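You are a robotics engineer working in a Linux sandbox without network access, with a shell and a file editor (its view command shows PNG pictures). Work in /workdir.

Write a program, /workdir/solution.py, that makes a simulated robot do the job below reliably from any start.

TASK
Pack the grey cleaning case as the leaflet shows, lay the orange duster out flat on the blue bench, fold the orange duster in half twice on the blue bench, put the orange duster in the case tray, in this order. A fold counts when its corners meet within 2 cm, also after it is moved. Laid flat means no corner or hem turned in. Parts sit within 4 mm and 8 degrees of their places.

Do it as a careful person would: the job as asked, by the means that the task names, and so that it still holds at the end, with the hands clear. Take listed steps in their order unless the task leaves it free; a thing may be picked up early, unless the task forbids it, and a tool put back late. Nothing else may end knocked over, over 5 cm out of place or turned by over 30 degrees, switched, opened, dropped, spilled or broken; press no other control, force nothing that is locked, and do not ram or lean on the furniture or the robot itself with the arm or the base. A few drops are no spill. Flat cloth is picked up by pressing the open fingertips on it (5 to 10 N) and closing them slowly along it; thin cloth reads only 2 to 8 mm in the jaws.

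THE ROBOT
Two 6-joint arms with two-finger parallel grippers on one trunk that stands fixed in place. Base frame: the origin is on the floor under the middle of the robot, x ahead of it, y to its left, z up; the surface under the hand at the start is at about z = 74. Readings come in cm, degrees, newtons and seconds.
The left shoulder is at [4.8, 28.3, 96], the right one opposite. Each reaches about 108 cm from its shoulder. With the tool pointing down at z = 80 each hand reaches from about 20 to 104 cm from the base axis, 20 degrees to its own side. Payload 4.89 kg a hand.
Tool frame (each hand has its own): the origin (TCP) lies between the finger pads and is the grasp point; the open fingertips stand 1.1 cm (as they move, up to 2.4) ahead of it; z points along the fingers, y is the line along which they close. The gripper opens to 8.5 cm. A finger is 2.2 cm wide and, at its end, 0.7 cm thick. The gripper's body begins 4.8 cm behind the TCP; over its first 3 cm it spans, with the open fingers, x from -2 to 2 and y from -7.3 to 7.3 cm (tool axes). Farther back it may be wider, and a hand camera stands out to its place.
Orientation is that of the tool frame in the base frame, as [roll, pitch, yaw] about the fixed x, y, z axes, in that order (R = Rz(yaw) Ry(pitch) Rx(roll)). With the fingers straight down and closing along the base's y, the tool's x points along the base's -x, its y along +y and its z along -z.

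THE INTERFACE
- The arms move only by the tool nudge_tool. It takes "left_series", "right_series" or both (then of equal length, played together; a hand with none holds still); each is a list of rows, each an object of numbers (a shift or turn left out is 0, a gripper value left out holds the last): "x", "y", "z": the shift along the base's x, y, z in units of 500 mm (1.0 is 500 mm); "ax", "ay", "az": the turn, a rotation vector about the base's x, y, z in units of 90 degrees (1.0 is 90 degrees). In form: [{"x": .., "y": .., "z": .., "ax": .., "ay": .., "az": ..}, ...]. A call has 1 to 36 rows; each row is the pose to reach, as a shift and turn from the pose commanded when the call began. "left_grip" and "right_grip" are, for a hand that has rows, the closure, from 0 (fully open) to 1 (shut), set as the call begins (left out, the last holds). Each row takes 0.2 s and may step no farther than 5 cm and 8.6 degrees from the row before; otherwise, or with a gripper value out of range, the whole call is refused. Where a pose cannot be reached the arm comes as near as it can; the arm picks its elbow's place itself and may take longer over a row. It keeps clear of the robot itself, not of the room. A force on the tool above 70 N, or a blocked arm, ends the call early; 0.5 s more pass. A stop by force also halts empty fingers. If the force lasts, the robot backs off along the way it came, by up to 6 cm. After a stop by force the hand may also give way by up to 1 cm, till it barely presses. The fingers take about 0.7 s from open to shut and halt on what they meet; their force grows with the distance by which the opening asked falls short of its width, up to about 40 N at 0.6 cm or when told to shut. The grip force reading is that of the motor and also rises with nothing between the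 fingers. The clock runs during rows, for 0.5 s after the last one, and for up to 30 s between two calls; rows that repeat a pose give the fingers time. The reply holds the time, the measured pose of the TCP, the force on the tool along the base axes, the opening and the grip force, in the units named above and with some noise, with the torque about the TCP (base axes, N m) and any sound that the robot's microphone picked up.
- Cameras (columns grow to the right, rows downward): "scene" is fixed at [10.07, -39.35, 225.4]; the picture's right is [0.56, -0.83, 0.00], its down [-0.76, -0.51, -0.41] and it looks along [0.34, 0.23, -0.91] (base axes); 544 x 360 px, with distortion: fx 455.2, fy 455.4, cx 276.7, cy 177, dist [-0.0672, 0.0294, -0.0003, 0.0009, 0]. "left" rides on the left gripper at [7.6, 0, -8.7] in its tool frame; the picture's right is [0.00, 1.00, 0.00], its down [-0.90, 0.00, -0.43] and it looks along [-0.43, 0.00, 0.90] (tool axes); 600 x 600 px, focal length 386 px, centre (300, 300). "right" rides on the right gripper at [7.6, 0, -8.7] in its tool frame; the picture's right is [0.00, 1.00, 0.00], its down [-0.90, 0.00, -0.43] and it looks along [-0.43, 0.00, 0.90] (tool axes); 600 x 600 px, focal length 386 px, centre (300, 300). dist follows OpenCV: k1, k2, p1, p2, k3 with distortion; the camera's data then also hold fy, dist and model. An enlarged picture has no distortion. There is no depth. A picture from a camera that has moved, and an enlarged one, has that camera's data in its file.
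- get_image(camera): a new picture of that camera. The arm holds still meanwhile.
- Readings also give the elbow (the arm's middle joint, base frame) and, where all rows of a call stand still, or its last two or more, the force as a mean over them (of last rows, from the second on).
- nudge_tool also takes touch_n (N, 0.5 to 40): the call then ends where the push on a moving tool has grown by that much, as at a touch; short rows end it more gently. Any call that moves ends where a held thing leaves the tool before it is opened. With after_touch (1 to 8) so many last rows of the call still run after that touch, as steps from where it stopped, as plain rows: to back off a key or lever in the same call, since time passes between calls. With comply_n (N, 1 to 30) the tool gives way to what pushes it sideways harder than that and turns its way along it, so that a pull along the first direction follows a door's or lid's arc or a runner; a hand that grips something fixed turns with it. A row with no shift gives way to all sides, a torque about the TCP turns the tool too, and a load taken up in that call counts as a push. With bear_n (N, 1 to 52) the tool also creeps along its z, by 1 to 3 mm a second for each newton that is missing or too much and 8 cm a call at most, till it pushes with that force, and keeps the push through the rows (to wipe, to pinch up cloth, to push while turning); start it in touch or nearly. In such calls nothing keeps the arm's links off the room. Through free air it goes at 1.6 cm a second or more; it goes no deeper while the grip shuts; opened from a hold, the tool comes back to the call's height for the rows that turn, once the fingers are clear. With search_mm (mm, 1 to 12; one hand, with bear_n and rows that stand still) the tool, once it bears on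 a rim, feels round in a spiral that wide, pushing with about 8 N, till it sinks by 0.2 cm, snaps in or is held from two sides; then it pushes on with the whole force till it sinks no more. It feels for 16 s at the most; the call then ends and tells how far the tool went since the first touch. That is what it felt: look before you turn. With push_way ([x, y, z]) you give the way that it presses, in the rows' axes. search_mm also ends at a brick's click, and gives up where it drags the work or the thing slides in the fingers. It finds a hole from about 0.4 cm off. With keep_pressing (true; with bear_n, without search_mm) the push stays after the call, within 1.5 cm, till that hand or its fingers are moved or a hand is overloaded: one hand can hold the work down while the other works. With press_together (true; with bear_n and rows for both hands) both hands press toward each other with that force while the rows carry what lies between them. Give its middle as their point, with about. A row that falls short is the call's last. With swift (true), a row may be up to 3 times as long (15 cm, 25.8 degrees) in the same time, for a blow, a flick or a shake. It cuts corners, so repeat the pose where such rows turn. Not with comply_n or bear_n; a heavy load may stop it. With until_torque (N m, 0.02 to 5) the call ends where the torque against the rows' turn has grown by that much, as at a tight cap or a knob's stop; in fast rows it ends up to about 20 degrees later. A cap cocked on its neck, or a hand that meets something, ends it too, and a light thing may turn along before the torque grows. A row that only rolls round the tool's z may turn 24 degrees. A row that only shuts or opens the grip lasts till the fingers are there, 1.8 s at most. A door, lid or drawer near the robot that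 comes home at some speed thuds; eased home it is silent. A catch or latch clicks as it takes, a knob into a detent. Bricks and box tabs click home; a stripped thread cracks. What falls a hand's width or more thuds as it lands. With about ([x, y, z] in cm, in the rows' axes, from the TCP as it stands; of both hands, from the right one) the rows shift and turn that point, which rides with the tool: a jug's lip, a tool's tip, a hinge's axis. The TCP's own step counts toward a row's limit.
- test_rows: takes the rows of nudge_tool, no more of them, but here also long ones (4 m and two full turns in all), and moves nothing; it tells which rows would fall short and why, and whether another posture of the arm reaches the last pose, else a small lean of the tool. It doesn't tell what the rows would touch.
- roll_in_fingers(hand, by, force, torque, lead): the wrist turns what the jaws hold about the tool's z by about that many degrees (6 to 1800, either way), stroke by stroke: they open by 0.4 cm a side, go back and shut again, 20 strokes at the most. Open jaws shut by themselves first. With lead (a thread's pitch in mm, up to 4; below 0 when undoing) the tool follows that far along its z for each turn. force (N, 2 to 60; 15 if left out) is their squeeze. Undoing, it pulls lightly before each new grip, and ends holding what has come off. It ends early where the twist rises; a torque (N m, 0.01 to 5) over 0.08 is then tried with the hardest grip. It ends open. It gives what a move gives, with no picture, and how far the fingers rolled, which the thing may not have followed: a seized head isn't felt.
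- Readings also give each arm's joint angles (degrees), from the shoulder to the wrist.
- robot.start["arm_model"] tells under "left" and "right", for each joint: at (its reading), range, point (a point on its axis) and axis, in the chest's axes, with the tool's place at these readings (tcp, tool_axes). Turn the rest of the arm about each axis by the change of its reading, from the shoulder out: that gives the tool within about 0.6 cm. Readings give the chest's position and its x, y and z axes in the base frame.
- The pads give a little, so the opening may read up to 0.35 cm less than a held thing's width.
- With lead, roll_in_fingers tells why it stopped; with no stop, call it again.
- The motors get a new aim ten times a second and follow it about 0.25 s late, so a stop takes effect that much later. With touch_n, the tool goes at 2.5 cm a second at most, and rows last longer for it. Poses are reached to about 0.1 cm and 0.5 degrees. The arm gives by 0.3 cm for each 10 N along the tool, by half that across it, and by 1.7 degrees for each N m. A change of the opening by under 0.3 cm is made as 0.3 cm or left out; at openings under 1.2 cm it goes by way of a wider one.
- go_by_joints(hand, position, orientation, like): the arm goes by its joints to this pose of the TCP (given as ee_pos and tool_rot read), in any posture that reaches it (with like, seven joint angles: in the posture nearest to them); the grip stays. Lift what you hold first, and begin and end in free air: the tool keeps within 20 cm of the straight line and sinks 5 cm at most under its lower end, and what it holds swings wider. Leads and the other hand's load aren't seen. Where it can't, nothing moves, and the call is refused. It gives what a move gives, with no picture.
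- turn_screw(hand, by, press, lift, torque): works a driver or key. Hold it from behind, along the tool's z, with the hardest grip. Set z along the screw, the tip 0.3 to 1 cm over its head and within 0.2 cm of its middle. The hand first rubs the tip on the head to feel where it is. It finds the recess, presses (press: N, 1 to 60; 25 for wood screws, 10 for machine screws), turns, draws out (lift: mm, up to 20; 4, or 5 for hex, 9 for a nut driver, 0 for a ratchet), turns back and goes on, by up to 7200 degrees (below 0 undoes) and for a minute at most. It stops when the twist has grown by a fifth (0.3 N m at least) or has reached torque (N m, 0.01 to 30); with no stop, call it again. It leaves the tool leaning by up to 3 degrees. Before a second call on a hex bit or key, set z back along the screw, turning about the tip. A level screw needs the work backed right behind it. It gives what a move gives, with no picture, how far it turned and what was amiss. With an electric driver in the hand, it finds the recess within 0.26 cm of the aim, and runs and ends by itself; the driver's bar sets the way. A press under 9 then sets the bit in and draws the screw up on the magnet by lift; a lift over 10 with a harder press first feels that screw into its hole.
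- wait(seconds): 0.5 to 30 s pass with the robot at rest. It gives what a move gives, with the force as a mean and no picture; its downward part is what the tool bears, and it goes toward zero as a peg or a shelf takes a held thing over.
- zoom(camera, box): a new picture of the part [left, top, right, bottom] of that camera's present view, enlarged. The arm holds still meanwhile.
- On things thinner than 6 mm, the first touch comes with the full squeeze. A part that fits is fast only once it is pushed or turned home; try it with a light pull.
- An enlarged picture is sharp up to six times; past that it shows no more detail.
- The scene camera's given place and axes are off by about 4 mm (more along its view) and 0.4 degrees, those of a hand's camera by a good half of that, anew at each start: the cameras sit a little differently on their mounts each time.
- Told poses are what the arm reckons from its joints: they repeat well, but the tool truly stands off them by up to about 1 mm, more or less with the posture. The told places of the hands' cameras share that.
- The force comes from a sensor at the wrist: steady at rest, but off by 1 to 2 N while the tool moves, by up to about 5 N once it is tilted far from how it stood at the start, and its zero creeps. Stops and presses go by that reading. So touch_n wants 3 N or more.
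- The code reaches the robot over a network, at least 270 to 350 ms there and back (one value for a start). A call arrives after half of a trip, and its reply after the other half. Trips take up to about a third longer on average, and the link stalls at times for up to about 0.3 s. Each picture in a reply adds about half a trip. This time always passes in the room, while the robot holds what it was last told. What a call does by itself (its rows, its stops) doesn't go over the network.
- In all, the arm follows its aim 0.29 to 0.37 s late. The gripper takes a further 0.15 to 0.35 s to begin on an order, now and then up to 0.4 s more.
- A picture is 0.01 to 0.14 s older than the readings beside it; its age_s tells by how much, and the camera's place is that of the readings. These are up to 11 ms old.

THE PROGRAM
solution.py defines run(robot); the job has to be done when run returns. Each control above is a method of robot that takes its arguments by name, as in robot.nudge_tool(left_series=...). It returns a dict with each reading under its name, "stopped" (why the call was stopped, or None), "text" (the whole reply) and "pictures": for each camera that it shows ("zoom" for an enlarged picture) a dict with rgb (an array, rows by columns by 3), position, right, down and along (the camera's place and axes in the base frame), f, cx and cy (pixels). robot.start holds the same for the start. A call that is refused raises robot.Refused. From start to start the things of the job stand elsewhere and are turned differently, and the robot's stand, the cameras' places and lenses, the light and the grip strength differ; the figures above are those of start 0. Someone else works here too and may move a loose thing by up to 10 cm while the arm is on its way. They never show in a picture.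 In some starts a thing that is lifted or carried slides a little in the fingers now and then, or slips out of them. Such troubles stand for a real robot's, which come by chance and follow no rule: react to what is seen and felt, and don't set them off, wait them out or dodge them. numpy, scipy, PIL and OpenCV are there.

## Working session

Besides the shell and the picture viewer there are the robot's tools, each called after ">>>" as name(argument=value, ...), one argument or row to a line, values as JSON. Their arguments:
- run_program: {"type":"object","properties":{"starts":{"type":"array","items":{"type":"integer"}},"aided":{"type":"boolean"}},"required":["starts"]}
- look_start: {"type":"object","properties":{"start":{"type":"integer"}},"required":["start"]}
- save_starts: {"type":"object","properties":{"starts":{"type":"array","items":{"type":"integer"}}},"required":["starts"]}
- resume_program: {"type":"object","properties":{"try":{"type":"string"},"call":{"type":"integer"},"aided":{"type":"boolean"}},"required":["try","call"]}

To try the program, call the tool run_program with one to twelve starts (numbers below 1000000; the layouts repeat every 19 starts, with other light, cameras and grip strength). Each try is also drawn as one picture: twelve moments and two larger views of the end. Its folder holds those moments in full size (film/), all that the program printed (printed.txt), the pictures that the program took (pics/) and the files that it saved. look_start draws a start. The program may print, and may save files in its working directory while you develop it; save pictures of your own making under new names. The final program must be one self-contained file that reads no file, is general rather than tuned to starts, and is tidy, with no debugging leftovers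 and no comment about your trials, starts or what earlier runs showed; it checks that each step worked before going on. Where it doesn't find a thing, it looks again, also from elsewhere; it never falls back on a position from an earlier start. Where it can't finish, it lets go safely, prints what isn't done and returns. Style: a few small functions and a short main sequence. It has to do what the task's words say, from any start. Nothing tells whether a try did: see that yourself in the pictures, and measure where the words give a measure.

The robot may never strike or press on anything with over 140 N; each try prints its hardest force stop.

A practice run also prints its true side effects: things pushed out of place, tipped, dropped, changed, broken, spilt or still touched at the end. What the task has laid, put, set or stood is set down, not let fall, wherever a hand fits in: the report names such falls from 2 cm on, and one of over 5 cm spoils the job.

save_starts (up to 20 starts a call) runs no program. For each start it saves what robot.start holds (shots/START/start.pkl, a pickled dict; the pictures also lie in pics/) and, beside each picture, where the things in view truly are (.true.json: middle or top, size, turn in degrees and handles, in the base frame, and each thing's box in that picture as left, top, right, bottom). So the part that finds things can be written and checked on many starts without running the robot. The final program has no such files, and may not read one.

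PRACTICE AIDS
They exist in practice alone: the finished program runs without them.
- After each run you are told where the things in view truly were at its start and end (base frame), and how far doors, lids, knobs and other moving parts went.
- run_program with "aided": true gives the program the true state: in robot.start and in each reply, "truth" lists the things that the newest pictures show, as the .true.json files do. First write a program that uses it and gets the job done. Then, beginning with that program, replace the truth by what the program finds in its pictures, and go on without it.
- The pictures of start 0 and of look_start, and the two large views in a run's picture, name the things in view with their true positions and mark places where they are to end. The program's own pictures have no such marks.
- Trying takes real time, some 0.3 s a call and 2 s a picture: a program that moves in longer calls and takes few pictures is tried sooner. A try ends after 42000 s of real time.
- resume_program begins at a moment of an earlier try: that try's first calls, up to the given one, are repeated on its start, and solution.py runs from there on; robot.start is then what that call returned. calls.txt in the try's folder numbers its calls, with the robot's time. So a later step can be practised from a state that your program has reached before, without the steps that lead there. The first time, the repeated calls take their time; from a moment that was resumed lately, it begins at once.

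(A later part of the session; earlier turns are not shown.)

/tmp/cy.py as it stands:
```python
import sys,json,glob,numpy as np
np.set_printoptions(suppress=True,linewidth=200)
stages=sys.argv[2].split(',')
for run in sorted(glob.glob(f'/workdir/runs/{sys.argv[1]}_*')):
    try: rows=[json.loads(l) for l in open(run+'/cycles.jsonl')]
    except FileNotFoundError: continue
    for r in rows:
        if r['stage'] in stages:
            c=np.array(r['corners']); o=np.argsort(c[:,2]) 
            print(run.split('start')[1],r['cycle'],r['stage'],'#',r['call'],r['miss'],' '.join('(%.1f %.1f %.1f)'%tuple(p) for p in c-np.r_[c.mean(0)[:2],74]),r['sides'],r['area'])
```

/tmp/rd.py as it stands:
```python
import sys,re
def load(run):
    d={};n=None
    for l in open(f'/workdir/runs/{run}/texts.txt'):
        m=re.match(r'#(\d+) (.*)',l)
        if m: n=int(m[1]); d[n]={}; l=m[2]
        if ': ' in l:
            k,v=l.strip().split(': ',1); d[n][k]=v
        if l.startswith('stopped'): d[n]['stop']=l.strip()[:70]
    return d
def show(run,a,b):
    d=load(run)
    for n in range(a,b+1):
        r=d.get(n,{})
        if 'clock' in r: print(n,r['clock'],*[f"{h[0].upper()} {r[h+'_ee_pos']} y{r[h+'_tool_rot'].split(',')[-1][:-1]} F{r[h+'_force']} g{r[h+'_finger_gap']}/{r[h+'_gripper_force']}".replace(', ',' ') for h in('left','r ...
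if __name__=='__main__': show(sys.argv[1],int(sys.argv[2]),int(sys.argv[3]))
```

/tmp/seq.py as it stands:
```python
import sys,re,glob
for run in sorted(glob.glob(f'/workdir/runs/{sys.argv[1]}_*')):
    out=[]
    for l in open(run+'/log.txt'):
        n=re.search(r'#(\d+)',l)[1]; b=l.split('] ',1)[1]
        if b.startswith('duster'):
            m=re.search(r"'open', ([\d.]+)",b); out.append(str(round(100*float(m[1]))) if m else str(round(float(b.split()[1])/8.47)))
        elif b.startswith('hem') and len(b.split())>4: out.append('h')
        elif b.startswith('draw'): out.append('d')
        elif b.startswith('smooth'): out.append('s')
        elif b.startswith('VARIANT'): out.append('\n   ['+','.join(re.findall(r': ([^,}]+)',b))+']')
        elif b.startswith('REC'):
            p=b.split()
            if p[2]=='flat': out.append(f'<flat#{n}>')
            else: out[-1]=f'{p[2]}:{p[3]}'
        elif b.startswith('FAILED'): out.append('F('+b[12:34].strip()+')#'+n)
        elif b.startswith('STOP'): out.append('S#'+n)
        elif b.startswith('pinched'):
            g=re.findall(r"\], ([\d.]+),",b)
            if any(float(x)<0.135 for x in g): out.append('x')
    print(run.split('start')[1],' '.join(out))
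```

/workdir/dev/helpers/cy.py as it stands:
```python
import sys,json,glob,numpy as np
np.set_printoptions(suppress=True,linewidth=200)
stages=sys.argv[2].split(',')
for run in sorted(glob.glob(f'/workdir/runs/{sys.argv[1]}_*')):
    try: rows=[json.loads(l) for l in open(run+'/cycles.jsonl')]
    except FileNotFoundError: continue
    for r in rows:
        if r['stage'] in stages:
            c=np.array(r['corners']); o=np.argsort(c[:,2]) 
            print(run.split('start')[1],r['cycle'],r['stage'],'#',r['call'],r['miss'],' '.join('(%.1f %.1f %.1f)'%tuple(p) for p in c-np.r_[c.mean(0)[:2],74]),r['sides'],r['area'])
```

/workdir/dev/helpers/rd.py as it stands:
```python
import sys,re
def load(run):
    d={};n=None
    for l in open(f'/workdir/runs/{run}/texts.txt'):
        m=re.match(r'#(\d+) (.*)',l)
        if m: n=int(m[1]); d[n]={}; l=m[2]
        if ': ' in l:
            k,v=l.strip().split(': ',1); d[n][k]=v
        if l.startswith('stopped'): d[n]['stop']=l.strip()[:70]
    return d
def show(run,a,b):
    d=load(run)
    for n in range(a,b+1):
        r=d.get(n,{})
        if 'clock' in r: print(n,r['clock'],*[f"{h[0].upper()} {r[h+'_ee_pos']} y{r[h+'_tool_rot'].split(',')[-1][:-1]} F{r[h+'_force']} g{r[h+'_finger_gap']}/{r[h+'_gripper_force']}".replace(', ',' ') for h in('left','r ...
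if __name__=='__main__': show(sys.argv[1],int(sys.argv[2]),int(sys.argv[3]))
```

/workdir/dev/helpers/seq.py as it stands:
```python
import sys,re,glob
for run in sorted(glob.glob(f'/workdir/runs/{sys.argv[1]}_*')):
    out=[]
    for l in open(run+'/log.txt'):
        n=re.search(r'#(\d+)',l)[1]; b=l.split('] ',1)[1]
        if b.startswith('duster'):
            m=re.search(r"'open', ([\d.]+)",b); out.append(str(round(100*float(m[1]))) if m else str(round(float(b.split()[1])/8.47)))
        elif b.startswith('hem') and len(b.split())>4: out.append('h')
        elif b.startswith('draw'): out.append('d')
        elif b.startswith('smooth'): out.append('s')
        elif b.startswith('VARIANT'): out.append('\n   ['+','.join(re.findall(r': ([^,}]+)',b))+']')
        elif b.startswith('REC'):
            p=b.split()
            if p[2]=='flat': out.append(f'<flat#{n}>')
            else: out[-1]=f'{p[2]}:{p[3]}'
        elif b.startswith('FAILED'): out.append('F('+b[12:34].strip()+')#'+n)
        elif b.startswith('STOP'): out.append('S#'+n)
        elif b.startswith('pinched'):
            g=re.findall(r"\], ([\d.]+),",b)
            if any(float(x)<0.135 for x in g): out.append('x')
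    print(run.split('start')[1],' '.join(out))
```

```bash
cd /workdir; sed -n '/#42[0-9]/,/#452/p' runs/072_start43/log.txt | cut -c1-330; python3 /tmp/rd.py 072_start43 425 434 | cut -c1-250; python3 /tmp/cy.py 072 one,turned | cut -c1-150 | head -0; python3 /tmp/seq.py 072
```

```text
[1074s #422 r2326] duster 427 sides [29.6 14.3 29.4 14.1] [32.7 32.7] ('open', 0.53, 'z', [0.2, 0.8, 0.3, 0.1], 0.9)
[1074s #423 r2327] REC 0 one 0.5 2 [[45.9, -3.7, 0.2], [46.0, 26.0, 0.8], [46.0, 26.1, 0.3], [45.8, -3.4, 0.1]]
[1091s #428 r2394] STOP stopped in row 4 (right hand): the arm was blocked
[1093s #430 r2401] STOP stopped in row 2 (left hand): the arm was blocked (forearm on the other arm)
[1100s #433 r2407] duster 429 sides [29.7 14.6 29.8 14.1] [33.1 32.9] ('open', 0.51, 'z', [-0.2, 0.8, 0.3, -0.3], 0.9)
[1100s #434 r2408] REC 0 turned 0.5 2 [[42.8, 14.5, -0.2], [72.4, 15.3, 0.8], [72.6, 15.3, 0.3], [43.1, 14.6, -0.3]]
[1123s #443 r2477] clamped [(0.29, 41.5), (0.23, 41.3)] [[43.1, 14.4, 2.0], [72.2, 15.3, 0.8], [72.4, 15.4, 0.3], [43.4, 14.4, 1.4]]
[1123s #443 r2477] back 35 [[43.1, 14.4, 2.0], [72.2, 15.3, 0.8], [72.4, 15.4, 0.3], [43.4, 14.4, 1.4]]
[1128s #444 r2509] above [[69.6, 15.6, 5.3], [72.3, 15.3, 0.9], [72.5, 15.3, 0.3], [69.1, 15.5, 4.9]]
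[1130s #445 r2526] down [71.3  7.5 74. ] [[73.0, 15.0, 74.2], [73.2, 0.0, 74.2]]
[1140s #450 r2557] duster 220 sides [14.8 14.5 15.1 14.3] [20.7 20.7] ('open', 0.27, 'z', [0.7, 0.4, 0.1, 0.7], 1.5)
[1140s #451 r2558] REC 0 two 1.5 6 [[75.6, 15.8, 0.7], [75.8, 15.2, 0.4], [75.8, 15.1, 0.1], [74.6, 15.8, 0.7]]
[1160s #458 r2616] duster 217 sides [15.1 14.5 14.6 14.1] [20.5 20.7] ('open', 0.27, 'z', [0.7, 0.4, 0.1, 0.7], 1.5)
[1160s #459 r2617] REC 0 slid 1.6 6 [[43.4, 8.9, 0.7], [43.6, 9.5, 0.4], [43.6, 9.5, 0.1], [44.2, 8.2, 0.7]]
[1168s #461 r2630] bent [0.05 0.03 0.97] [[43.7, 8.8, 0.7], [43.7, 9.4, 0.7], [43.9, 9.5, 0.5], [43.9, 8.2, 0.8]]
[1176s #465 r2642] duster 217 sides [14.9 14.5 14.4 14.3] [20.5 20.5] ('open', 0.27, 'z', [0.6, 0.3, 0.1, 0.7], 1.5)
[1176s #466 r2643] REC 0 bent 1.4 6 [[43.3, 8.8, 0.6], [43.6, 9.4, 0.3], [43.5, 9.4, 0.1], [43.8, 8.2, 0.7]]
[1198s #475 r2715] clamped [(0.41, 42.5)] [[44.4, 8.8, 2.9], [44.7, 9.4, 2.4], [44.9, 9.3, 2.0], [44.5, 8.2, 2.9]]
[1218s #481 r2799] duster 226 sides [14.6 14.7 14.7 15. ] [20.8 20.9] ('open', 0.26, 'z', [1.2, 0.8, 0.5, 1.3], 2.0)
[1218s #482 r2800] REC 0 tray 1.6 6 [[52.1, -19.3, 1.2], [52.7, -19.1, 0.8], [52.6, -19.3, 0.5], [52.0, -20.4, 1.3]]
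[1234s #490 r2832] duster 226 sides [14.5 14.9 14.5 15. ] [20.8 20.9] ('open', 0.26, 'z', [1.1, 0.8, 0.5, 1.2], 2.0)
[1234s #491 r2832] REC 0 patted 1.5 6 [[52.1, -19.3, 1.1], [52.7, -19.1, 0.8], [52.6, -19.3, 0.5], [52.0, -20.4, 1.2]]
[1234s #491 r2832] VARIANT {'inset': 4.0, 'past': -0.5}
[1237s #493 r2835] duster 221 sides [14.2 14.8 14.3 14.8] [20.5 20.6] ('open', 0.26, 'z', [1.1, 0.8, 0.5, 1.2], 2.0)
[1237s #493 r2835] draw 0 right [ 67.3 -19.6  74.2]
[1246s #496 r2878] pinched {'right': ([64.3, -22.3], 0.23, 41.4, False)}
[1263s #502 r2939] duster 412 sides [12.9 29.7 12.6 28.1] [31.4 31.7] ('open', 0.5, 'z', [0.2, 0.8, 1.1, 0.3], 2.2)
[1263s #502 r2939] hem -2.5 0.0 [[52.0, 33.2, 74.2], [61.8, 5.1, 74.2]]
[1283s #508 r3044] pinched {'left': ([56.5, 32.3], 0.23, 37.2, True), 'right': ([64.8, 8.6], 0.61, 26.8, False)}
[1289s #510 r3082] taut 26.2 [(0.23, -1.4), (0.41, 1.6)] 30.1
[1304s #517 r3129] duster 381 sides [30.6 10.  28.9 12.8] [32.4 31.2] ('open', 0.46, 'z', [0.2, 0.7, 0.9, 0.3], 2.1)
[1304s #517 r3129] hem -1.0 0.7 [[61.8, 3.4, 74.2], [64.0, 32.2, 74.2]]
[1328s #523 r3272] pinched {'left': ([59.8, 30.2], 0.29, 18.4, True), 'right': ([57.9, 6.0], 0.35, 41.2, True)}
[1333s #525 r3312] taut 24.9 [(0.29, -1.1), (0.32, 1.8)] 4.7
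[1348s #532 r3355] duster 334 sides [12.  28.2  9.4 29.9] [30.1 31.6] ('open', 0.41, 'z', [0.1, 0.8, 0.5, 0.4], 3.1)
[1348s #532 r3355] hem -1.7 1.4 [[65.4, 32.0, 74.2], [68.1, 3.8, 74.2]]
[1372s #538 r3451] pinched {'left': ([69.6, 30.1], 0.23, 20.7, True), 'right': ([71.9, 6.5], 0.23, 39.8, True)}
[1377s #540 r3470] taut 24.2 [(0.23, -2.0), (0.23, 1.8)] 1.7
[1392s #547 r3499] duster 390 sides [29.9 11.3 29.5 13.1] [32.5 31.7] ('open', 0.47, 'z', [0.5, 0.1, 0.1, 0.3], 2.0)
[1392s #547 r3499] hem 2.2 2.0999999999999996 [[63.3, 2.7, 74.2], [64.2, 32.4, 74.2]]
[1412s #553 r3554] pinched {'left': ([60.1, 30.2], 0.32, 41.4, False), 'right': ([59.4, 5.1], 0.23, 40.1, True)}
[1417s #555 r3571] taut 26.0 [(0.32, -1.2), (0.23, 0.9)] 33.7
[1433s #562 r3603] duster 485 sides [28.7 18.9 29.9 13.4] [35.  31.6] ('open', 0.57, 'z', [0.5, 0.7, 0.4, 0.5], 2.3)
[1433s #562 r3603] hem -0.9 0.0 [[66.6, 36.5, 74.2], [58.9, 8.6, 74.2]]
[1453s #568 r3670] pinched {'left': ([69.8, 33.2], 0.23, 42.4, True), 'right': ([63.3, 9.8], 0.23, 41.5, True)}
[1458s #570 r3703] taut 25.0 [(0.23, -0.7), (0.23, 0.7)] 7.0
425 1081.6 L [53.49 20.29 77.02] y 89.8 F[0.6 0.1 -0.1] g2.49/0.0 R [53.32 1.87 76.98] y -90.2 F[0.2 0.6 0.5] g2.55/0.1 
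426 1083.4 L [53.49 20.32 76.58] y 89.8 F[0.7 0.2 3.6] g2.49/0.1 R [53.35 1.86 76.57] y -90.2 F[-0.7 -0.3 3.9] g2.55/0.3 
427 1089.7 L [67.1 7.61 76.58] y 0.5 F[1.6 0.5 3.3] g2.49/0.0 R [48.53 7.3 76.56] y -180.0 F[1.0 0.6 2.8] g2.55/0.1 
428 1091.2 L [67.07 7.53 79.61] y 0.4 F[0.7 -0.1 0.0] g2.49/0.2 R [48.45 7.48 76.59] y -179.9 F[-0.1 0.2 0.6] g2.55/0.1 stopped in row 4 (right hand): the arm was blocked; the commanded pose
429 1092.3 L [67.07 7.51 79.71] y 0.4 F[0.4 0.0 0.5] g2.49/0.1 R [48.36 7.44 76.96] y -179.9 F[0.0 0.8 -0.4] g2.55/0.1 
430 1093.4 L [66.99 7.57 79.75] y 0.4 F[0.5 0.2 0.6] g7.6/0.1 R [48.41 7.48 77.04] y -179.9 F[-0.3 0.8 -0.3] g8.0/0.0 stopped in row 2 (left hand): the arm was blocked (forearm on the othe
432 1100.4 L [46.01 49.92 116.03] y -179.7 F[0.5 -0.2 0.3] g8.53/0.0 R [43.42 2.8 120.94] y -179.9 F[0.2 0.4 -0.1] g8.47/0.0 
0 S#54 F(polish jar did not get)#54 
   [6.2,-1.2] 22 d 33 d 44 h 63 h 74 h 76 h 62 100 s 100 <flat#241> one:0.6 turned:0.5 two:1.6 slid:1.6 bent:1.6 tray:1.9 patted:1.8 
   [4.0,-0.5] 27 d 62 h 91 h 82 100 s 100 <flat#387> one:6.8 turned:6.6 two:6.6 slid:6.6 bent:6.6 tray:7.8 patted:8.2 
   [6.2,-1.2] 30 d S#479 F(duster slipped out of)#479 29 d S#486 F(hands do not get to th)#486 29 d 30 d 28 d 39 h 35 d 42 h
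39 
   [6.2,-1.2] 24 d 42 h x S#157 x x F(fingers did not pick u)#163 42 h x x 76 h 64 98 h 78 h 62 99 s 99 <flat#262> one:0.9 turned:1.1 two:1.1 slid:1.1 bent:1.1 tray:1.1 patted:1.1 
   [4.0,-0.5] 26 d x 49 h 46 h 41 h 49 h 44 d 50 h 75 h 84 h 80 99 s 100 <flat#497> one:1.0 turned:1.0 two:1.7 slid:1.7 bent:1.6 tray:1.9 patted:2.0 
   [6.2,-1.2]
40 F(left hand missed the d)#83 
   [4.0,-0.5] 20 d 44 h x 50 h 76 h 84 h x 85 h 80 h 72 h 82 99 h 83 h 72 h 77 100 s 100 <flat#369> one:0.6 turned:0.5 F(hands do not get to th)#397 
   [6.2,-1.2] 50 52 h 47 h 41 h S#443 x x x F(fingers did not pick u)#453 42 d 37 h 29 d 33 d x 33 d
41 S#73 F(dusting brush did not)#73 S#108 F(spirit bottle did not)#108 
   [4.0,-0.5] 23 d 37 h x 54 h 85 h 90 h 80 99 s 100 <flat#244> one:0.9 turned:1.2 two:2.1 slid:2.2 bent:2.2 tray:2.6 patted:2.5 
   [6.2,-1.2] 27 d 45 h 42 h 43 h 37 d 33 d 33 d 30 d 32 d 29 d 42 h 63 h 79 h 75 h
43 S#50 F(swab tube did not get)#50 S#103 F(dusting brush slipped)#103 F(dusting brush is not w)#114 F(left hand missed the d)#128 S#182 F(dial oil vial did not)#182 
   [6.2,-1.2] 20 d 41 h x x x F(fingers did not pick u)#236 41 h x 47 h 42 h x x x F(fingers did not pick u)#284 43 h 38 d 59 h 54 h 79 h x 82 h 52 99 98 s 98 <flat#407> one:0.5 S#428 S#430 turned:0.5 two:1.5 slid:1.6 bent:1.4 tray:1.6 patted:1.5 
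   [4.0,-0.5] 26 d 50 h 46 h 41 h 47 h 57 h
44 S#33 F(contact cleaner can di)#33 F(contact cleaner can sl)#44 S#45 S#97 F(polish jar did not get)#97 S#157 F(spirit bottle did not)#157 S#185 F(dial oil vial did not)#185 
   [4.0,-0.5] 23 d 30 d 67 h 81 h 77 100 s 100 <flat#303> one:0.6 turned:0.7 two:1.4 slid:1.4 bent:1.6 tray:7.0 patted:7.0 
   [6.2,-1.2] 25 d x 43 h 48 h x x x F(fingers did not pick u)#431 48 h 67 h 74 h 74 h 70 h 74 h 57 100 100 s 100 <flat#558> one:0.4 turned:0.8 two:2.5 slid:2.6 bent:2.7 tray:2.7 patted:2.7 
   [4.0,-0.5]
46 F(contact cleaner can sl)#21 
   [6.2,-1.2] 23 d 45 h x x 76 h 62 100 s 100 <flat#234> one:0.5 turned:1.6 two:1.7 slid:1.8 bent:1.5 tray:1.6 patted:1.5 
   [4.0,-0.5] 26 d 29 d 31 d 42 h x 34 d x 60 h 45 h x 40 h d 50 h 37 h x 87 h 74 97 s 98 h 94 h 79 84 h 89 h 87 h
47 S#50 F(swab tube did not get)#50 S#94 F(dusting brush did not)#94 S#105 F(dusting brush slipped)#105 
   [6.2,-1.2] 26 d 37 h 66 h 74 h 58 99 98 s 99 <flat#262> one:0.9 turned:0.9 two:1.8 slid:2.0 F(duster's corners are n)#313 
   [4.0,-0.5] 27 d 51 h 45 h 38 h 37 d 48 h 65 h 84 h 76 100 s 100 <flat#457> one:1.3 turned:1.3 two:2.6 slid:4.3 bent:4.2 tray:4.2 patted:4.2 
   [6.2,-1.2] 33 h 43 h 52 h
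49 
   [6.2,-1.2] 22 d x 56 h 45 h 44 h x x x F(fingers did not pick u)#192 43 d 42 h x 34 d 40 h d x 45 h x 43 h 53 h 66 h 67 h 72 h 69 93 h 74 h 57 98 97 s 99 <flat#419> one:1.7 turned:1.8 two:1.6 slid:1.3 bent:1.5 tray:7.3 patted:7.4 
   [4.0,-0.5] 26 d
50 
   [4.0,-0.5] 22 d 29 d 46 h 42 h x x x F(fingers did not pick u)#172 43 h 39 d 54 h 78 h 76 99 s 99 h 84 100 s 99 h 82 99 s 100 <flat#318> one:1.2 turned:1.2 two:2.4 slid:2.5 bent:2.6 tray:7.0 patted:7.0 
   [6.2,-1.2] 25 d x 37 h 31 d 35 h 32 d 37 h x x 45 h x 53 h 74 h 80 h
55 F(left hand missed the d)#83 
   [4.0,-0.5] 25 d 37 h 36 h x x x F(fingers did not pick u)#188 36 d 46 h x 45 h x 44 h x 67 h 85 h 78 h 76 100 s 99 h 89 h 82 100 s 100 <flat#366> one:2.0 turned:2.0 two:1.6 slid:1.7 bent:1.6 tray:1.9 patted:1.9 
   [6.2,-1.2] 27 d x 43 h 36 h 28 d 41 h 42 h
56 
   [6.2,-1.2] 22 d 50 h F(hands do not get to th)#155 50 h 49 h 65 h F(hands do not get to th)#191 65 h 58 h 59 h 76 h 58 97 s 97 <flat#277> one:0.6 turned:0.6 two:2.2 slid:2.2 bent:2.2 tray:2.4 patted:2.4 
   [4.0,-0.5] 26 d 45 h 91 h 84 h 80 99 s 99 <flat#437> one:0.8 turned:0.8 two:2.7 slid:2.7 bent:2.5 tray:2.6 patted:2.6 
   [6.2,-1.2] 27 d x
```

```bash
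cd /workdir; python3 /tmp/rd.py 072_start40 386 395 | cut -c1-330; python3 /tmp/rd.py 072_start47 278 305 | cut -c1-330; grep "REC . one\|REC . turned" runs/072_start{47,40,46,41}/log.txt | cut -c1-200
```

```text
387 956.9 L [43.49 20.06 77.58] y 90.0 F[0.6 0.5 0.0] g2.5/0.0 R [43.49 1.75 77.53] y -90.1 F[-0.1 1.1 1.7] g2.53/0.1 
388 958.6 L [43.47 20.07 77.08] y 90.0 F[0.6 0.6 -0.2] g2.5/0.0 R [43.48 1.76 77.36] y -90.1 F[-0.8 0.6 1.4] g2.53/0.1 
389 960.3 L [43.49 20.06 76.62] y 90.0 F[0.4 0.4 1.4] g2.5/0.1 R [43.47 1.75 77.17] y -90.1 F[-0.5 0.7 1.7] g2.53/0.1 
390 962.0 L [43.49 20.06 76.57] y 90.0 F[0.2 0.2 4.8] g2.5/0.4 R [43.46 1.75 76.98] y -90.1 F[-0.2 0.4 1.7] g2.53/0.0 
391 968.2 L [56.86 7.03 76.59] y -0.1 F[1.9 0.0 2.7] g2.5/0.1 R [38.57 7.07 76.6] y 179.7 F[0.8 0.4 4.3] g2.53/0.2 
392 970.7 L [56.81 7.09 98.88] y 0.0 F[0.8 0.4 0.0] g2.5/0.1 R [38.57 7.07 76.6] y 179.7 F[0.7 0.3 4.9] g2.53/0.6 
393 973.0 L [56.82 7.09 98.86] y 0.0 F[0.5 0.0 -0.4] g2.5/0.1 R [38.54 6.96 97.04] y 179.9 F[-0.2 0.9 1.1] g2.53/0.1 
394 979.5 L [45.96 50.01 115.97] y -179.8 F[0.7 -0.3 0.0] g8.51/0.0 R [43.52 3.28 112.01] y 179.9 F[-0.4 0.7 1.0] g8.51/0.1 
278 661.5 L [38.12 10.19 77.55] y 90.0 F[-0.5 0.4 0.6] g2.48/0.0 R [37.97 -8.21 77.61] y -90.5 F[0.7 -0.9 0.9] g2.52/0.1 
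279 663.2 L [38.15 10.19 77.05] y 90.0 F[0.6 0.3 0.2] g2.48/0.0 R [38.0 -8.19 77.42] y -90.5 F[0.1 -1.0 1.4] g2.52/0.0 
280 664.9 L [38.14 10.19 76.58] y 90.0 F[0.4 0.2 1.8] g2.48/0.2 R [38.0 -8.19 77.21] y -90.5 F[-0.2 -1.0 1.5] g2.52/0.1 
281 666.7 L [38.15 10.18 76.55] y 90.0 F[0.2 0.9 6.1] g2.48/0.2 R [37.98 -8.2 77.02] y -90.5 F[-0.3 -0.9 1.1] g2.52/0.1 
282 668.5 L [38.15 10.18 76.56] y 90.0 F[0.3 0.6 3.8] g2.48/0.4 R [37.99 -8.18 76.85] y -90.5 F[0.0 -1.4 1.0] g2.52/0.1 
283 674.8 L [51.75 0.08 76.53] y 0.3 F[1.8 0.4 3.9] g2.48/0.3 R [33.38 -0.03 76.56] y -179.9 F[1.5 -0.6 4.5] g2.52/0.0 
284 677.3 L [51.59 0.04 98.88] y 0.4 F[0.0 0.9 -0.8] g2.48/0.1 R [33.39 -0.03 76.56] y -179.9 F[1.4 -0.9 4.8] g2.52/0.4 
285 679.9 L [51.59 0.04 98.86] y 0.4 F[0.0 0.4 -0.5] g2.48/0.1 R [33.36 -0.01 98.94] y -179.9 F[-0.2 -1.1 0.5] g2.52/0.1 
286 686.4 L [46.04 50.0 115.97] y 179.9 F[0.4 0.3 0.1] g8.51/0.0 R [38.25 -3.83 111.96] y -179.8 F[-0.3 -0.9 -0.2] g8.51/0.1 
289 692.7 L [30.97 5.9 73.84] y 80.2 F[-0.1 0.4 0.4] g8.51/0.1 R [30.99 -4.77 73.77] y -86.8 F[0.2 -2.6 2.2] g8.51/0.0 
290 695.9 L [32.6 5.77 77.51] y 79.7 F[0.1 0.0 -0.1] g8.51/0.1 R [32.52 -4.88 77.58] y -86.8 F[1.2 -2.4 1.4] g8.51/0.0 
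291 697.6 L [31.86 6.03 77.59] y 79.7 F[0.6 0.6 0.1] g7.33/0.1 R [31.86 -4.9 77.57] y -86.2 F[0.9 -2.3 1.9] g7.33/0.1 
292 699.4 L [31.16 6.06 77.5] y 79.7 F[0.4 0.4 0.3] g6.1/0.1 R [31.04 -5.03 77.47] y -86.3 F[0.7 -1.8 2.7] g6.1/0.1 
293 701.2 L [30.55 6.12 77.41] y 79.8 F[0.0 0.4 0.2] g4.85/0.0 R [30.53 -4.95 77.48] y -86.8 F[1.3 -2.2 2.1] g4.85/0.1 
294 702.9 L [29.91 6.26 77.22] y 79.7 F[0.0 0.4 -0.2] g3.63/0.0 R [29.88 -5.03 77.16] y -86.3 F[0.3 -2.0 1.8] g3.63/0.0 
295 704.6 L [29.29 6.29 77.08] y 79.8 F[0.8 0.5 0.3] g2.44/0.1 R [29.21 -4.99 77.08] y -86.4 F[1.0 -2.3 2.1] g2.44/0.0 
296 706.4 L [28.87 6.29 76.63] y 79.8 F[0.6 0.5 0.0] g1.26/0.1 R [28.8 -4.98 76.65] y -86.3 F[1.0 -2.6 3.2] g1.26/0.0 
297 708.2 L [28.29 6.38 76.47] y 79.6 F[1.2 0.3 2.3] g0.3/22.7 R [28.27 -4.83 76.59] y -86.9 F[0.5 -2.5 6.7] g0.3/23.0 
298 712.9 L [54.92 5.75 79.72] y 97.4 F[-0.4 0.2 0.2] g0.22/23.1 R [54.96 -5.58 79.63] y -99.4 F[-0.6 0.8 2.0] g0.22/22.7 
299 715.2 L [57.54 5.58 76.73] y 98.0 F[-1.1 0.8 4.6] g0.3/22.6 R [57.45 -5.57 76.73] y -99.9 F[-0.8 0.3 3.4] g0.22/22.4 
300 717.2 L [57.58 5.58 76.72] y 98.0 F[0.0 0.7 3.3] g2.07/0.1 R [57.57 -5.56 76.86] y -99.9 F[0.1 0.7 4.6] g2.0/0.0 
301 719.8 L [63.16 8.04 98.98] y 98.0 F[-0.4 1.3 0.0] g1.96/0.1 R [57.58 -5.56 76.85] y -99.9 F[0.3 0.5 4.5] g2.0/0.2 
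302 722.3 L [63.17 8.03 98.96] y 98.0 F[-0.1 0.2 0.6] g1.96/0.1 R [63.16 -7.35 98.92] y -99.9 F[0.1 1.4 0.9] g1.96/0.1 
303 726.4 L [46.02 49.94 115.98] y 179.8 F[0.0 0.2 0.2] g8.51/0.1 R [46.97 -2.5 101.96] y 179.7 F[-0.3 -0.5 1.4] g8.51/0.1 
runs/072_start47/log.txt:[655s #277 r1103] REC 0 one 0.9 2 [[30.8, 15.9, 0.3], [30.8, -13.6, 0.1], [30.7, -13.9, 0.3], [30.8, 15.8, 1.2]]
runs/072_start47/log.txt:[686s #288 r1200] REC 0 turned 0.9 2 [[57.8, 7.1, 0.3], [28.7, 9.0, -0.2], [28.5, 9.1, 0.0], [57.9, 7.0, 1.2]]
runs/072_start47/log.txt:[1158s #475 r2700] REC 1 one 1.3 2 [[30.8, -13.8, 0.2], [31.0, 15.4, 1.3], [30.6, 16.0, 0.2], [30.7, -13.7, 0.1]]
runs/072_start47/log.txt:[1187s #485 r2769] REC 1 turned 1.3 2 [[29.7, 11.2, 0.2], [57.5, 6.7, 1.2], [58.1, 7.0, 0.1], [29.8, 11.2, 0.1]]
runs/072_start40/log.txt:[951s #386 r2211] REC 0 one 0.6 2 [[36.1, 25.7, 0.7], [36.0, -3.6, 0.3], [35.9, -4.2, 0.2], [36.0, 25.5, 0.4]]
runs/072_start40/log.txt:[980s #396 r2291] REC 0 turned 0.5 2 [[63.5, 13.6, 0.4], [36.8, 19.6, 0.3], [36.3, 19.8, 0.2], [63.5, 13.7, 0.3]]
runs/072_start46/log.txt:[606s #250 r1024] REC 0 one 0.5 2 [[51.2, -13.6, 0.5], [51.0, -13.7, 0.1], [51.0, 16.0, 0.1], [51.0, 15.7, 0.3]]
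runs/072_start46/log.txt:[633s #259 r1095] REC 0 turned 1.6 2 [[48.1, 7.3, 0.3], [48.7, 7.4, -1.2], [77.7, 7.5, 0.1], [77.4, 7.5, 0.3]]
runs/072_start41/log.txt:[659s #260 r1343] REC 0 one 0.9 2 [[40.5, -8.2, 0.1], [40.3, 21.5, 0.1], [40.5, 21.4, 1.0], [40.6, -8.1, 0.3]]
runs/072_start41/log.txt:[687s #269 r1407] REC 0 turned 1.2 2 [[38.3, 10.2, -1.4], [67.1, 10.2, 0.1], [66.9, 10.1, 1.0], [37.7, 10.1, -0.4]]
```

```bash
cd /workdir; cat > /tmp/fz.py <<'E'
import re,glob,sys,numpy as np
for run in sorted(glob.glob(f'/workdir/runs/{sys.argv[1]}_*')):
    t=open(run+'/texts.txt').read().split('\n#')
    rows=[]
    for b in t:
        try:
            g=lambda k:eval(re.search(k+r': (.*)',b)[1])
            if g('left_ee_pos')[2]>100 and g('right_ee_pos')[2]>100 and abs(abs(g('right_tool_rot')[0])-180)<2: rows.append([g('clock'),g('left_force')[2],g('right_force')[2]])
        except Exception: pass
    r=np.array(rows)
    print(run.split('start')[1],' | '.join('%4.1f %4.1f'%tuple(np.median(r[(r[:,0]>a)&(r[:,0]<a+250),1:],axis=0)) for a in range(0,1500,250) if ((r[:,0]>a)&(r[:,0]<a+250)).any()))
E
python3 /tmp/fz.py 072; cat dev/p2_pack.py
```

```text
0  0.1 -0.7 |  0.0 -0.2 | -0.2 -0.6 | -0.1 -0.5 | -0.2 -0.6 |  0.0 -0.4
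39 -0.1 -0.1 | -0.1 -0.1 |  0.1 -0.3 | -0.1 -0.3 | -0.2 -0.3 | -0.4 -0.5
40 -0.1  0.0 | -0.2  0.7 | -0.2  0.8 | -0.1  1.1 | -0.1  1.3 |  0.1  1.0
41  0.2 -0.3 |  0.0 -0.4 |  0.3 -0.3 |  0.7 -0.2 |  0.1 -0.4 |  0.1 -1.2
43 -0.1 -0.3 | -0.2 -0.2 | -0.1  0.2 | -0.1  0.0 | -0.1 -0.2 | -0.2  0.1
44  0.3 -0.2 |  0.5  0.4 |  0.3  0.6 |  0.3  0.2 |  0.1  0.0 |  0.1  0.0
46 -0.2 -0.6 | -0.3 -0.3 | -0.2 -0.8 | -0.1 -0.9 | -0.2 -1.1 | -0.4 -1.1
47 -0.2 -0.2 |  0.0  0.1 | -0.2  0.6 | -0.2  1.2 | -0.2  1.1 | -0.2  1.4
49 -0.5 -0.8 | -0.9 -0.6 | -0.8  0.0 | -0.7  0.6 | -0.4  0.4 |  0.2  1.2
50 -0.1 -0.6 | -0.3 -0.6 | -0.5 -0.6 | -0.5 -0.8 | -0.1 -0.7 | -0.4 -0.7
55 -0.7  0.4 | -0.9  0.1 | -1.6  0.3 | -1.1 -0.2 | -0.9  0.0 | -1.0  0.0
56 -0.6 -0.4 | -0.7 -0.4 | -0.9 -1.2 | -1.5 -0.8 | -1.7 -0.4 | -1.7 -0.7

# ---------------------------------------------------------------- packing

TRAVEL_Z = 91.0
LOOKOUT_Z = 116.0
HOVER = 2.7
YAW_RANGE = {"left": (-150, 110), "right": (-110, 150)}
# Lookouts of the left and the right hand, from the case's middle.
SURVEY_SPOTS = (((-8, 66), (-6, 18)), ((2, 46), (4, 4)), ((-18, 80), (-14, 34)), ((16, 74), (12, 36)))


def parked(hand, case):
    return (at([46, 50], LOOKOUT_Z) if hand == "left" else in_case(case, [-10, -10, LOOKOUT_Z])), tool()


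def withdraw(rig):
    """Draw low hands back along their fingers, to above everything on the bench."""
    for hand in HANDS:
        position, rotation = rig.pose(hand)
        if position[2] < TRAVEL_Z + 5:
            back = position - rotation.apply([0, 0, 9])
            rig.go(hand, (back, rotation), (at(back, max(back[2], TRAVEL_Z + 8)), rotation))


def locate_case(rig, empty):
    """Look for the case from above with the right hand; the sockets of these parts are empty."""
    for spot in ((48, -36), (58, -30), (44, -44), (54, -20)):
        rig.go("right", (at(spot, LOOKOUT_Z), tool()), settle=1)
        view = rig.look("right")
        case = find_case(view)
        if case is not None:
            return fit_case(view, case, empty)[0] if empty else case
    raise Failed("the case is not in sight")


def calibrate_on_case(rig, case):
    """Measure the right camera's mounting on the empty sockets; returns the case's refined place."""
    views = []
    for yaw, offset in ((-70, (0, -3, 20)), (0, (2, 0, 14)), (90, (0, 8, 22)), (90, (-6, 4, 12))):
        pose = in_case(case, np.add([SOCKET_ROW, 0, CASE_TOP], offset)), tool(case[2] + yaw)
        rig.go("right", pose, settle=1)
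        views.append(rig.look_at("right", in_case(case, socket_rims(PARTS)[0]), 45))
    rig.mount["right"], case = calibrate(views, case)
    return case


def survey(rig, case, parts, first):
    """Look over the bench with both hands, from more places until the first of the parts is found."""
    views = []
    withdraw(rig)
    for spots in np.roll(SURVEY_SPOTS, -first, axis=0):
        rig.move({hand: [(at(case[:2] + spot, LOOKOUT_Z), tool())] for hand, spot in zip(HANDS, spots)},
                 gaps=dict.fromkeys(HANDS, OPEN), settle=1)
        views += [rig.look(hand) for hand in HANDS]
        found = find_case(views[-1]) if spots[1][1] < 20 else None
        if found is not None and norm(found[:2] - case[:2]) > 2:
            case = locate_case(rig, parts)
        seen = Survey(deepcopy(views), case, parts)
        if parts[0] in seen.places:
            return seen
    raise Failed(f"the {parts[0].name} is not in sight")


def grasp_pose(part, place, yaw, along):
    """The tool pose that takes a standing part by its top, or a lying one `along` from its foot."""
    if stands(place):
        rotation, tips = swing(UP, place.axis) * tool(yaw), place.foot + part.hold * place.axis
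    else:
        flat = bearing(place.axis)
        rotation = swing(heading(flat), place.axis) * tool(yaw + wrap(flat - yaw, 180))
        tips = place.foot + along * place.axis + rotation.apply([0, 0, min(radius(part) - 0.25, 1.2)])
    return tips - rotation.apply([0, 0, tip_length(2 * radius(part))]), rotation


def overhead(part, place, yaw):
    """The tool pose that has the camera above the part, with all of it in view."""
    return at(middle(part, place) + (7.6 if stands(place) else 4.5) * heading(yaw), TRAVEL_Z), tool(yaw)


def choose_grasp(seen, hand, part, options):
    """Of these (yaw, along), the first within reach that leaves the fingers room, or None."""
    place, ranked = seen.places[part], []
    room = seen.room(part, low=not stands(place))
    for rank, (yaw, along) in enumerate(options):
        position, rotation = grasp_pose(part, place, yaw, along)
        span = radius(part) + np.array([0.8, 1.5, 3.0, 4.5])
        gaps = seen.plan.value(room, position + np.outer([span, -span], rotation.apply([0, 1, 0]))).reshape(2, 4)
        if (YAW_RANGE[hand][0] < yaw < YAW_RANGE[hand][1] and reaches(hand, position, rotation)
                and reaches(hand, *overhead(part, place, yaw)) and gaps[:, :2].min() > 0.6
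                and (hand == "right" or position[1] > seen.case[1])):
            ranked.append((min(gaps.min(), 3.0) - 0.02 * rank, yaw, along))
    return max(ranked)[1:] if ranked else None


def free_spot(seen, part):
    """A clear spot on the bench near the case that both hands reach."""
    room = np.minimum(seen.room(part, low=True), seen.inside + 2) * ~over_case(seen.case, seen.plan.cells)
    spots = seen.plan.points(BENCH_Z)[::4, ::4].reshape(-1, 3)
    merit = np.minimum(room[::4, ::4].ravel(), 10) - 0.1 * norm(spots - in_case(seen.case, [0, 22, BENCH_Z]))
    return next(spot for spot in spots[np.argsort(-merit)]
                if reaches("right", spot + 3 * UP, tool()) and reaches("left", at(spot + [2, -9, 0], TRAVEL_Z), tool(-90)))


def holds_part(rig, hand):
    return hand in rig.held and 0.7 < rig.gap(hand) < 5


def hold(rig, hand, part, place):
    """Shut the fingers on a part at this place, and note how it sits in them."""
    rig.grip({hand: 0}, rows=2)
    position, rotation = rig.pose(hand)
    rig.held[hand] = Place(rotation.inv().apply(place.foot - position), rotation.inv().apply(place.axis))
    log("gripped", rig.gap(hand), rig.state[f"{hand}_gripper_force"])
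    if not holds_part(rig, hand):
        raise Failed(f"the {hand} hand missed the {part.name}")


def held_place(rig, hand):
    position, rotation = rig.pose(hand)
    return Place(position + rotation.apply(rig.held[hand].foot), rotation.apply(rig.held[hand].axis))


def with_foot_at(rig, hand, foot, rotation):
    """The tool pose that brings the held part's foot there."""
    return foot - rotation.apply(rig.held[hand].foot), rotation


def carry(rig, hand, part, *feet, rotation=None, **options):
    """Take the held part's foot through these points."""
    rotation = rig.rotation(hand) if rotation is None else rotation
    stopped = rig.go(hand, *(with_foot_at(rig, hand, foot, rotation) for foot in feet), **options)
    if not holds_part(rig, hand) or stopped and "touch_n" not in options:
        raise Failed(f"the {part.name} did not get where it was carried")


def low_way(seen, part, start, end):
    """Points for the held part's foot: close over the bench, around or else over what is in the way."""
    room, clearance = seen.room(part), 5.0 if stands(start) else 12.0
    aside, ways = unit(np.cross(UP, end - start.foot)), []
    count = int(norm(end - start.foot) / 8) + 1
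    for detour in (0, 5, -5, 10, -10):
        via = (start.foot + end) / 2 + detour * aside
        way = np.concatenate([np.linspace(start.foot, via, count, endpoint=False), np.linspace(via, end, count + 1)])
        levels = np.where(over_case(seen.case, way, CASE_SIZE + 5), CASE_TOP + HOVER, BENCH_Z + HOVER)
        levels[seen.plan.value(room, way) < clearance] = BENCH_Z + 11
        way[:, 2] = maximum_filter(levels, 3)
        cost = way[:, 2].mean() + 0.05 * abs(detour) + 9 * (detour != 0 and seen.plan.value(seen.inside, via) < 10)
        ways.append((cost, way))
    way = min(ways, key=lambda option: option[0])[1]
    way[:2, 2] = np.maximum(way[:2, 2], start.foot[2] + 1)
    return way[[0, *range(len(way))]]


def transport(rig, hand, part, seen, feet, rotation):
    """Lift the held part and take its foot through these points, checking at the first that it has not slid down."""
    way, width = low_way(seen, part, held_place(rig, hand), feet[0]), rig.gap(hand)
    turns = [tool(*angles) for angles in np.linspace(tool_angles(hand, rig.rotation(hand)), tool_angles(hand, rotation), len(way))]
    for steps in filter(None, (list(zip(way, turns)), list(product(feet[1:], [rotation])))):
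        if rig.go(hand, *(with_foot_at(rig, hand, *step) for step in steps), settle=1) or not holds_part(rig, hand):
            raise Failed(f"the {part.name} did not get where it was carried")
        foot, axis = rig.held[hand]
        if rig.gap(hand) < width - 0.2 and axis[2] < -0.7:
            rig.held[hand] = Place(foot - axis * (length(part) - part.hold - 1), axis)
            raise Failed(f"the {part.name} slid in the fingers")


def release(rig, hand, part):
    rig.grip({hand: 2 * radius(part) + 1.6}, rows=2)
    del rig.held[hand]
    rig.shift(hand, rig.rotation(hand).apply([0, 0, -10]))


def set_down(rig, hand, part, seen):
    """Put the held part on a clear spot; a lying part ends with its top toward the right."""
    spot, axis = free_spot(seen, part), rig.held[hand].axis
    if axis[2] > -0.7:
        rotation = tool(90 * np.sign(axis[0]))
        spot = spot + radius(part) * UP - rotation.apply(axis) * length(part) / 2
    else:
        rotation = tool(30, 60) if part is BRUSH else tool()
    transport(rig, hand, part, seen, [spot + HOVER * UP], rotation)
    carry(rig, hand, part, spot - 4 * UP, touch_n=3.5)
    release(rig, hand, part)


def take(rig, hand, part, seen, grasp):
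    """Look closely at the part and grip it where it rests."""
    place = seen.places[part]
    position, rotation = overhead(part, place, grasp[0])
    rig.move({hand: [(position + 10 * UP, rotation), (position, rotation)],
              OTHER[hand]: [parked(OTHER[hand], seen.case)] * 2}, settle=1)
    view = seen.tidy(rig.look_at(hand, np.concatenate(solids(part, place)), 45), part)
    (score, place), *reversed_fit = (fit_part([view], part, guess, 6) for guess in either_way(part, place))
    log(f"close look {part.name} {score:.2f}", np.round([*middle(part, place), bearing(place.axis)], 2), [round(f[0], 2) for f in reversed_fit])
    if score < max([0.4] + [fit[0] for fit in reversed_fit]):
        raise Failed(f"the {part.name} is not where it was thought to be")
    position, rotation = grasp_pose(part, place, *grasp)
    depth = length(part) - part.hold if stands(place) else 2 * radius(part)
    clear = position - rotation.apply([0, 0, depth + 1])
    rig.go(hand, (at(clear, max(clear[2], TRAVEL_Z - 2)), rotation), (clear, rotation),
           gap=2 * radius(part) + 1.8, settle=2)
    rig.go(hand, (position, rotation), touch_n=4)
    if norm(rig.position(hand) - position) > 0.9:
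        raise Failed(f"something is in the way at the {part.name}")
    hold(rig, hand, part, place)
    if part is BRUSH and not stands(place) and rig.gap(hand) > 1.4:
        hold(rig, hand, part, Place(place.foot - 0.2 * UP, place.axis))


def inspect(rig, hand, part, seen):
    """Find the part's place in space from two close pictures, as it may lean or lie on something."""
    centre, views = middle(part, seen.places[part]), []
    rig.go(OTHER[hand], parked(OTHER[hand], seen.case))
    for offset in ([-10, 0, 7], [0, 8 * np.sign(-centre[1]), 7]):
        position, rotation = overhead(part, seen.places[part], 0)
        rig.go(hand, (position + offset, rotation), settle=1)
        views.append(seen.tidy(rig.look(hand), part))
    score, place = find_part(views, part, lambda point: norm(point - centre) < 12, free=True)
    if score < 0.35:
        return
    if place.axis[2] > 0.99 or abs(place.axis[2]) < 0.12:
        axis, rest = (UP, length(part) / 2) if stands(place) else (heading(bearing(place.axis)), radius(part))
        centre = middle(part, place)
        for floor in (TRAY_FLOOR, CASE_TOP) if over_case(seen.case, centre) else (BENCH_Z,):
            if abs(floor + rest - centre[2]) < 1:
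                centre[2] = floor + rest
        place = Place(centre - axis * length(part) / 2, axis)
    seen.places[part] = place


def drag_clear(rig, hand, part, seen):
    """Draw a lying part away from what it lies against, with the fingertips on it."""
    place = seen.places[part]
    top = middle(part, place) + (radius(part) + tip_length(0)) * UP
    across = unit(np.cross(UP, place.axis))
    way = max((across, -across), key=lambda way: seen.plan.value(seen.room(part, low=True), top + 2.5 * way))
    rotation = tool(wrap(bearing(across), 180))
    rig.go(hand, (at(top, TRAVEL_Z + 4), rotation), (top + 2 * UP, rotation), gap=0)
    rig.go(hand, (top - UP, rotation), touch_n=3)
    rig.shift(hand, 4 * way, speed=4, bear_n=3)


def relay(rig, part, seen):
    """Move the part to where it can be taken better."""
    place = seen.places[part]
    if stands(place):
        options = [(yaw, 0) for yaw in sorted(range(-90, 91, 15), key=abs)]
    else:
        options = [(wrap(bearing(place.axis) + flip), length(part) * share)
                   for share in (0.45, 0.3, 0.6, 0.15, 0.7) for flip in (0, 180)]
    for hand in HANDS:
        grasp = choose_grasp(seen, hand, part, options)
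        if grasp:
            take(rig, hand, part, seen, grasp)
            return set_down(rig, hand, part, seen)
    if stands(place):
        raise Failed(f"the {part.name} is out of reach")
    drag_clear(rig, nearer_hand(middle(part, place)), part, seen)


def nearer_hand(point):
    return "left" if point[1] > 0 else "right"


def hand_over(rig, part, seen):
    """Pass a part that the left hand took lying to the right hand, which takes it by its top."""
    foot = free_spot(seen, part) + [0, 4, 11]
    transport(rig, "left", part, seen, [foot], tool(-90))
    axis, rotation = tool(90, 45).apply(-UP), tool(90, 45)
    rig.move({"left": [with_foot_at(rig, "left", foot, tool(-90, 45))],
              "right": [(foot + (length(part) + 8) * axis, rotation)]}, gaps={"right": 2 * radius(part) + 2.4})
    if not holds_part(rig, "left"):
        raise Failed(f"the {part.name} slipped out of the left hand")
    place = held_place(rig, "left")
    position = place.foot + place.axis * (part.hold + tip_length(2 * radius(part)))
    rig.go("right", (position + (length(part) - part.hold + 1) * axis, rotation), settle=1)
    if rig.go("right", (position, rotation), touch_n=5):
        raise Failed(f"the {part.name} sits askew in the left hand")
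    hold(rig, "right", part, place)
    release(rig, "left", part)
    foot = held_place(rig, "right").foot
    rig.move({"left": [parked("left", seen.case)], "right": [with_foot_at(rig, "right", foot, tool(90))]})


def lower_into_socket(rig, part, foot, rotation):
    """Lower the held part till it touches, feel for the socket if it has stopped too high; returns where its foot is."""
    carry(rig, "right", part, at(foot, CASE_TOP + HOVER - 0.4), rotation=rotation, settle=1)
    carry(rig, "right", part, foot - 1.2 * UP, rotation=rotation, touch_n=4)
    touched = held_place(rig, "right").foot[2]
    log("lowered", part.name, np.round(held_place(rig, "right").foot - foot, 2), rig.state["right_force"])
    if touched > SOCKET_FLOOR + 1.2:
        rig.grip({"right": 0}, rows=3, bear_n=8, search_mm=10)
        log("searched", np.round(held_place(rig, "right").foot - foot, 2))
        if held_place(rig, "right").foot[2] > max(SOCKET_FLOOR + 1.2, touched - 2.2):
            raise Failed(f"the {part.name} did not go into its socket")
    return held_place(rig, "right").foot


def insert(rig, part, seen):
    """Carry the part over its socket, look again, seat it and see that it stands there."""
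    yaw = 0 if part is BRUSH and rig.gap("right") > 1.4 else 90
    way = [(SOCKET_ROW - 7, 12), (SOCKET_ROW - 7, part.socket), (SOCKET_ROW, part.socket)]
    way = way[int(over_case(seen.case, held_place(rig, "right").foot)):]
    transport(rig, "right", part, seen, [in_case(seen.case, [*point, CASE_TOP + HOVER]) for point in way],
              tool(yaw + seen.case[2]))
    view = seen.tidy(rig.look("right"), part)
    blank_out(view, part, held_place(rig, "right"))
    case, contrast = fit_case(view, seen.case, PARTS[PARTS.index(part):][:3])
    log("case", np.round(case, 2), round(contrast, 2), truth("grey cleaning case") and truth("grey cleaning case")["centre"])
    if contrast > 0.1:
        seen.case = case
    foot = seat(seen.case, part).foot
    seen.case = seen.case + at(lower_into_socket(rig, part, foot, tool(yaw + seen.case[2])) - foot, 0)
    release(rig, "right", part)
    rig.go("right", (at(foot - 12 * heading(seen.case[2]), TRAVEL_Z + 6), tool()), gap=OPEN, settle=1)
    if not shows_seated(rig.look("right"), seen.case, part):
        raise Failed(f"the {part.name} does not stand in its socket")


def pack_part(rig, part, seen, careful):
    """One step toward packing the part; returns whether it is in."""
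    if careful or over_case(seen.case, middle(part, seen.places[part]), CASE_SIZE + 4):
        inspect(rig, nearer_hand(seen.places[part].foot), part, seen)
    place = seen.places[part]
    if stands(place):
        hand, options = "right", [(yaw, 0) for yaw in sorted(range(-45, 140, 15), key=lambda yaw: abs(yaw - 85))]
    else:
        hand, options = "left", [(bearing(place.axis), along) for along in (2.5, 1.5, 3.5) if along < part.hold - 1.9]
    grasp = choose_grasp(seen, hand, part, options)
    log("grasp", hand, grasp)
    if grasp is None:
        relay(rig, part, seen)
        return False
    take(rig, hand, part, seen, grasp)
    if hand == "left":
        hand_over(rig, part, seen)
    insert(rig, part, seen)
    return True


def put_back(rig, part, seen):
    """After a failed step: set down the part, if a hand still holds it."""
    for hand in ("right", "left"):
        if holds_part(rig, hand):
            try:
                set_down(rig, hand, part, seen)
            except Failed:
                pass
    rig.held.clear()


def pack(rig):
    """Put the parts in their sockets in the leaflet's order; returns the case's place."""
    case = calibrate_on_case(rig, locate_case(rig, PARTS))
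    for index, part in enumerate(PARTS):
        failures = 0
        for _ in range(12):
            seen = survey(rig, case, PARTS[index:], failures // 2)
            try:
                packed = pack_part(rig, part, seen, failures % 3 == 2)
            except Failed as failure:
                log("FAILED:", failure, rig.gap("left"), rig.gap("right"))
                put_back(rig, part, seen)
                packed, failures = False, failures + 1
            case = seen.case
            if packed:
                break
        else:
            raise Failed(f"the {part.name} is not packed")
    return case
```

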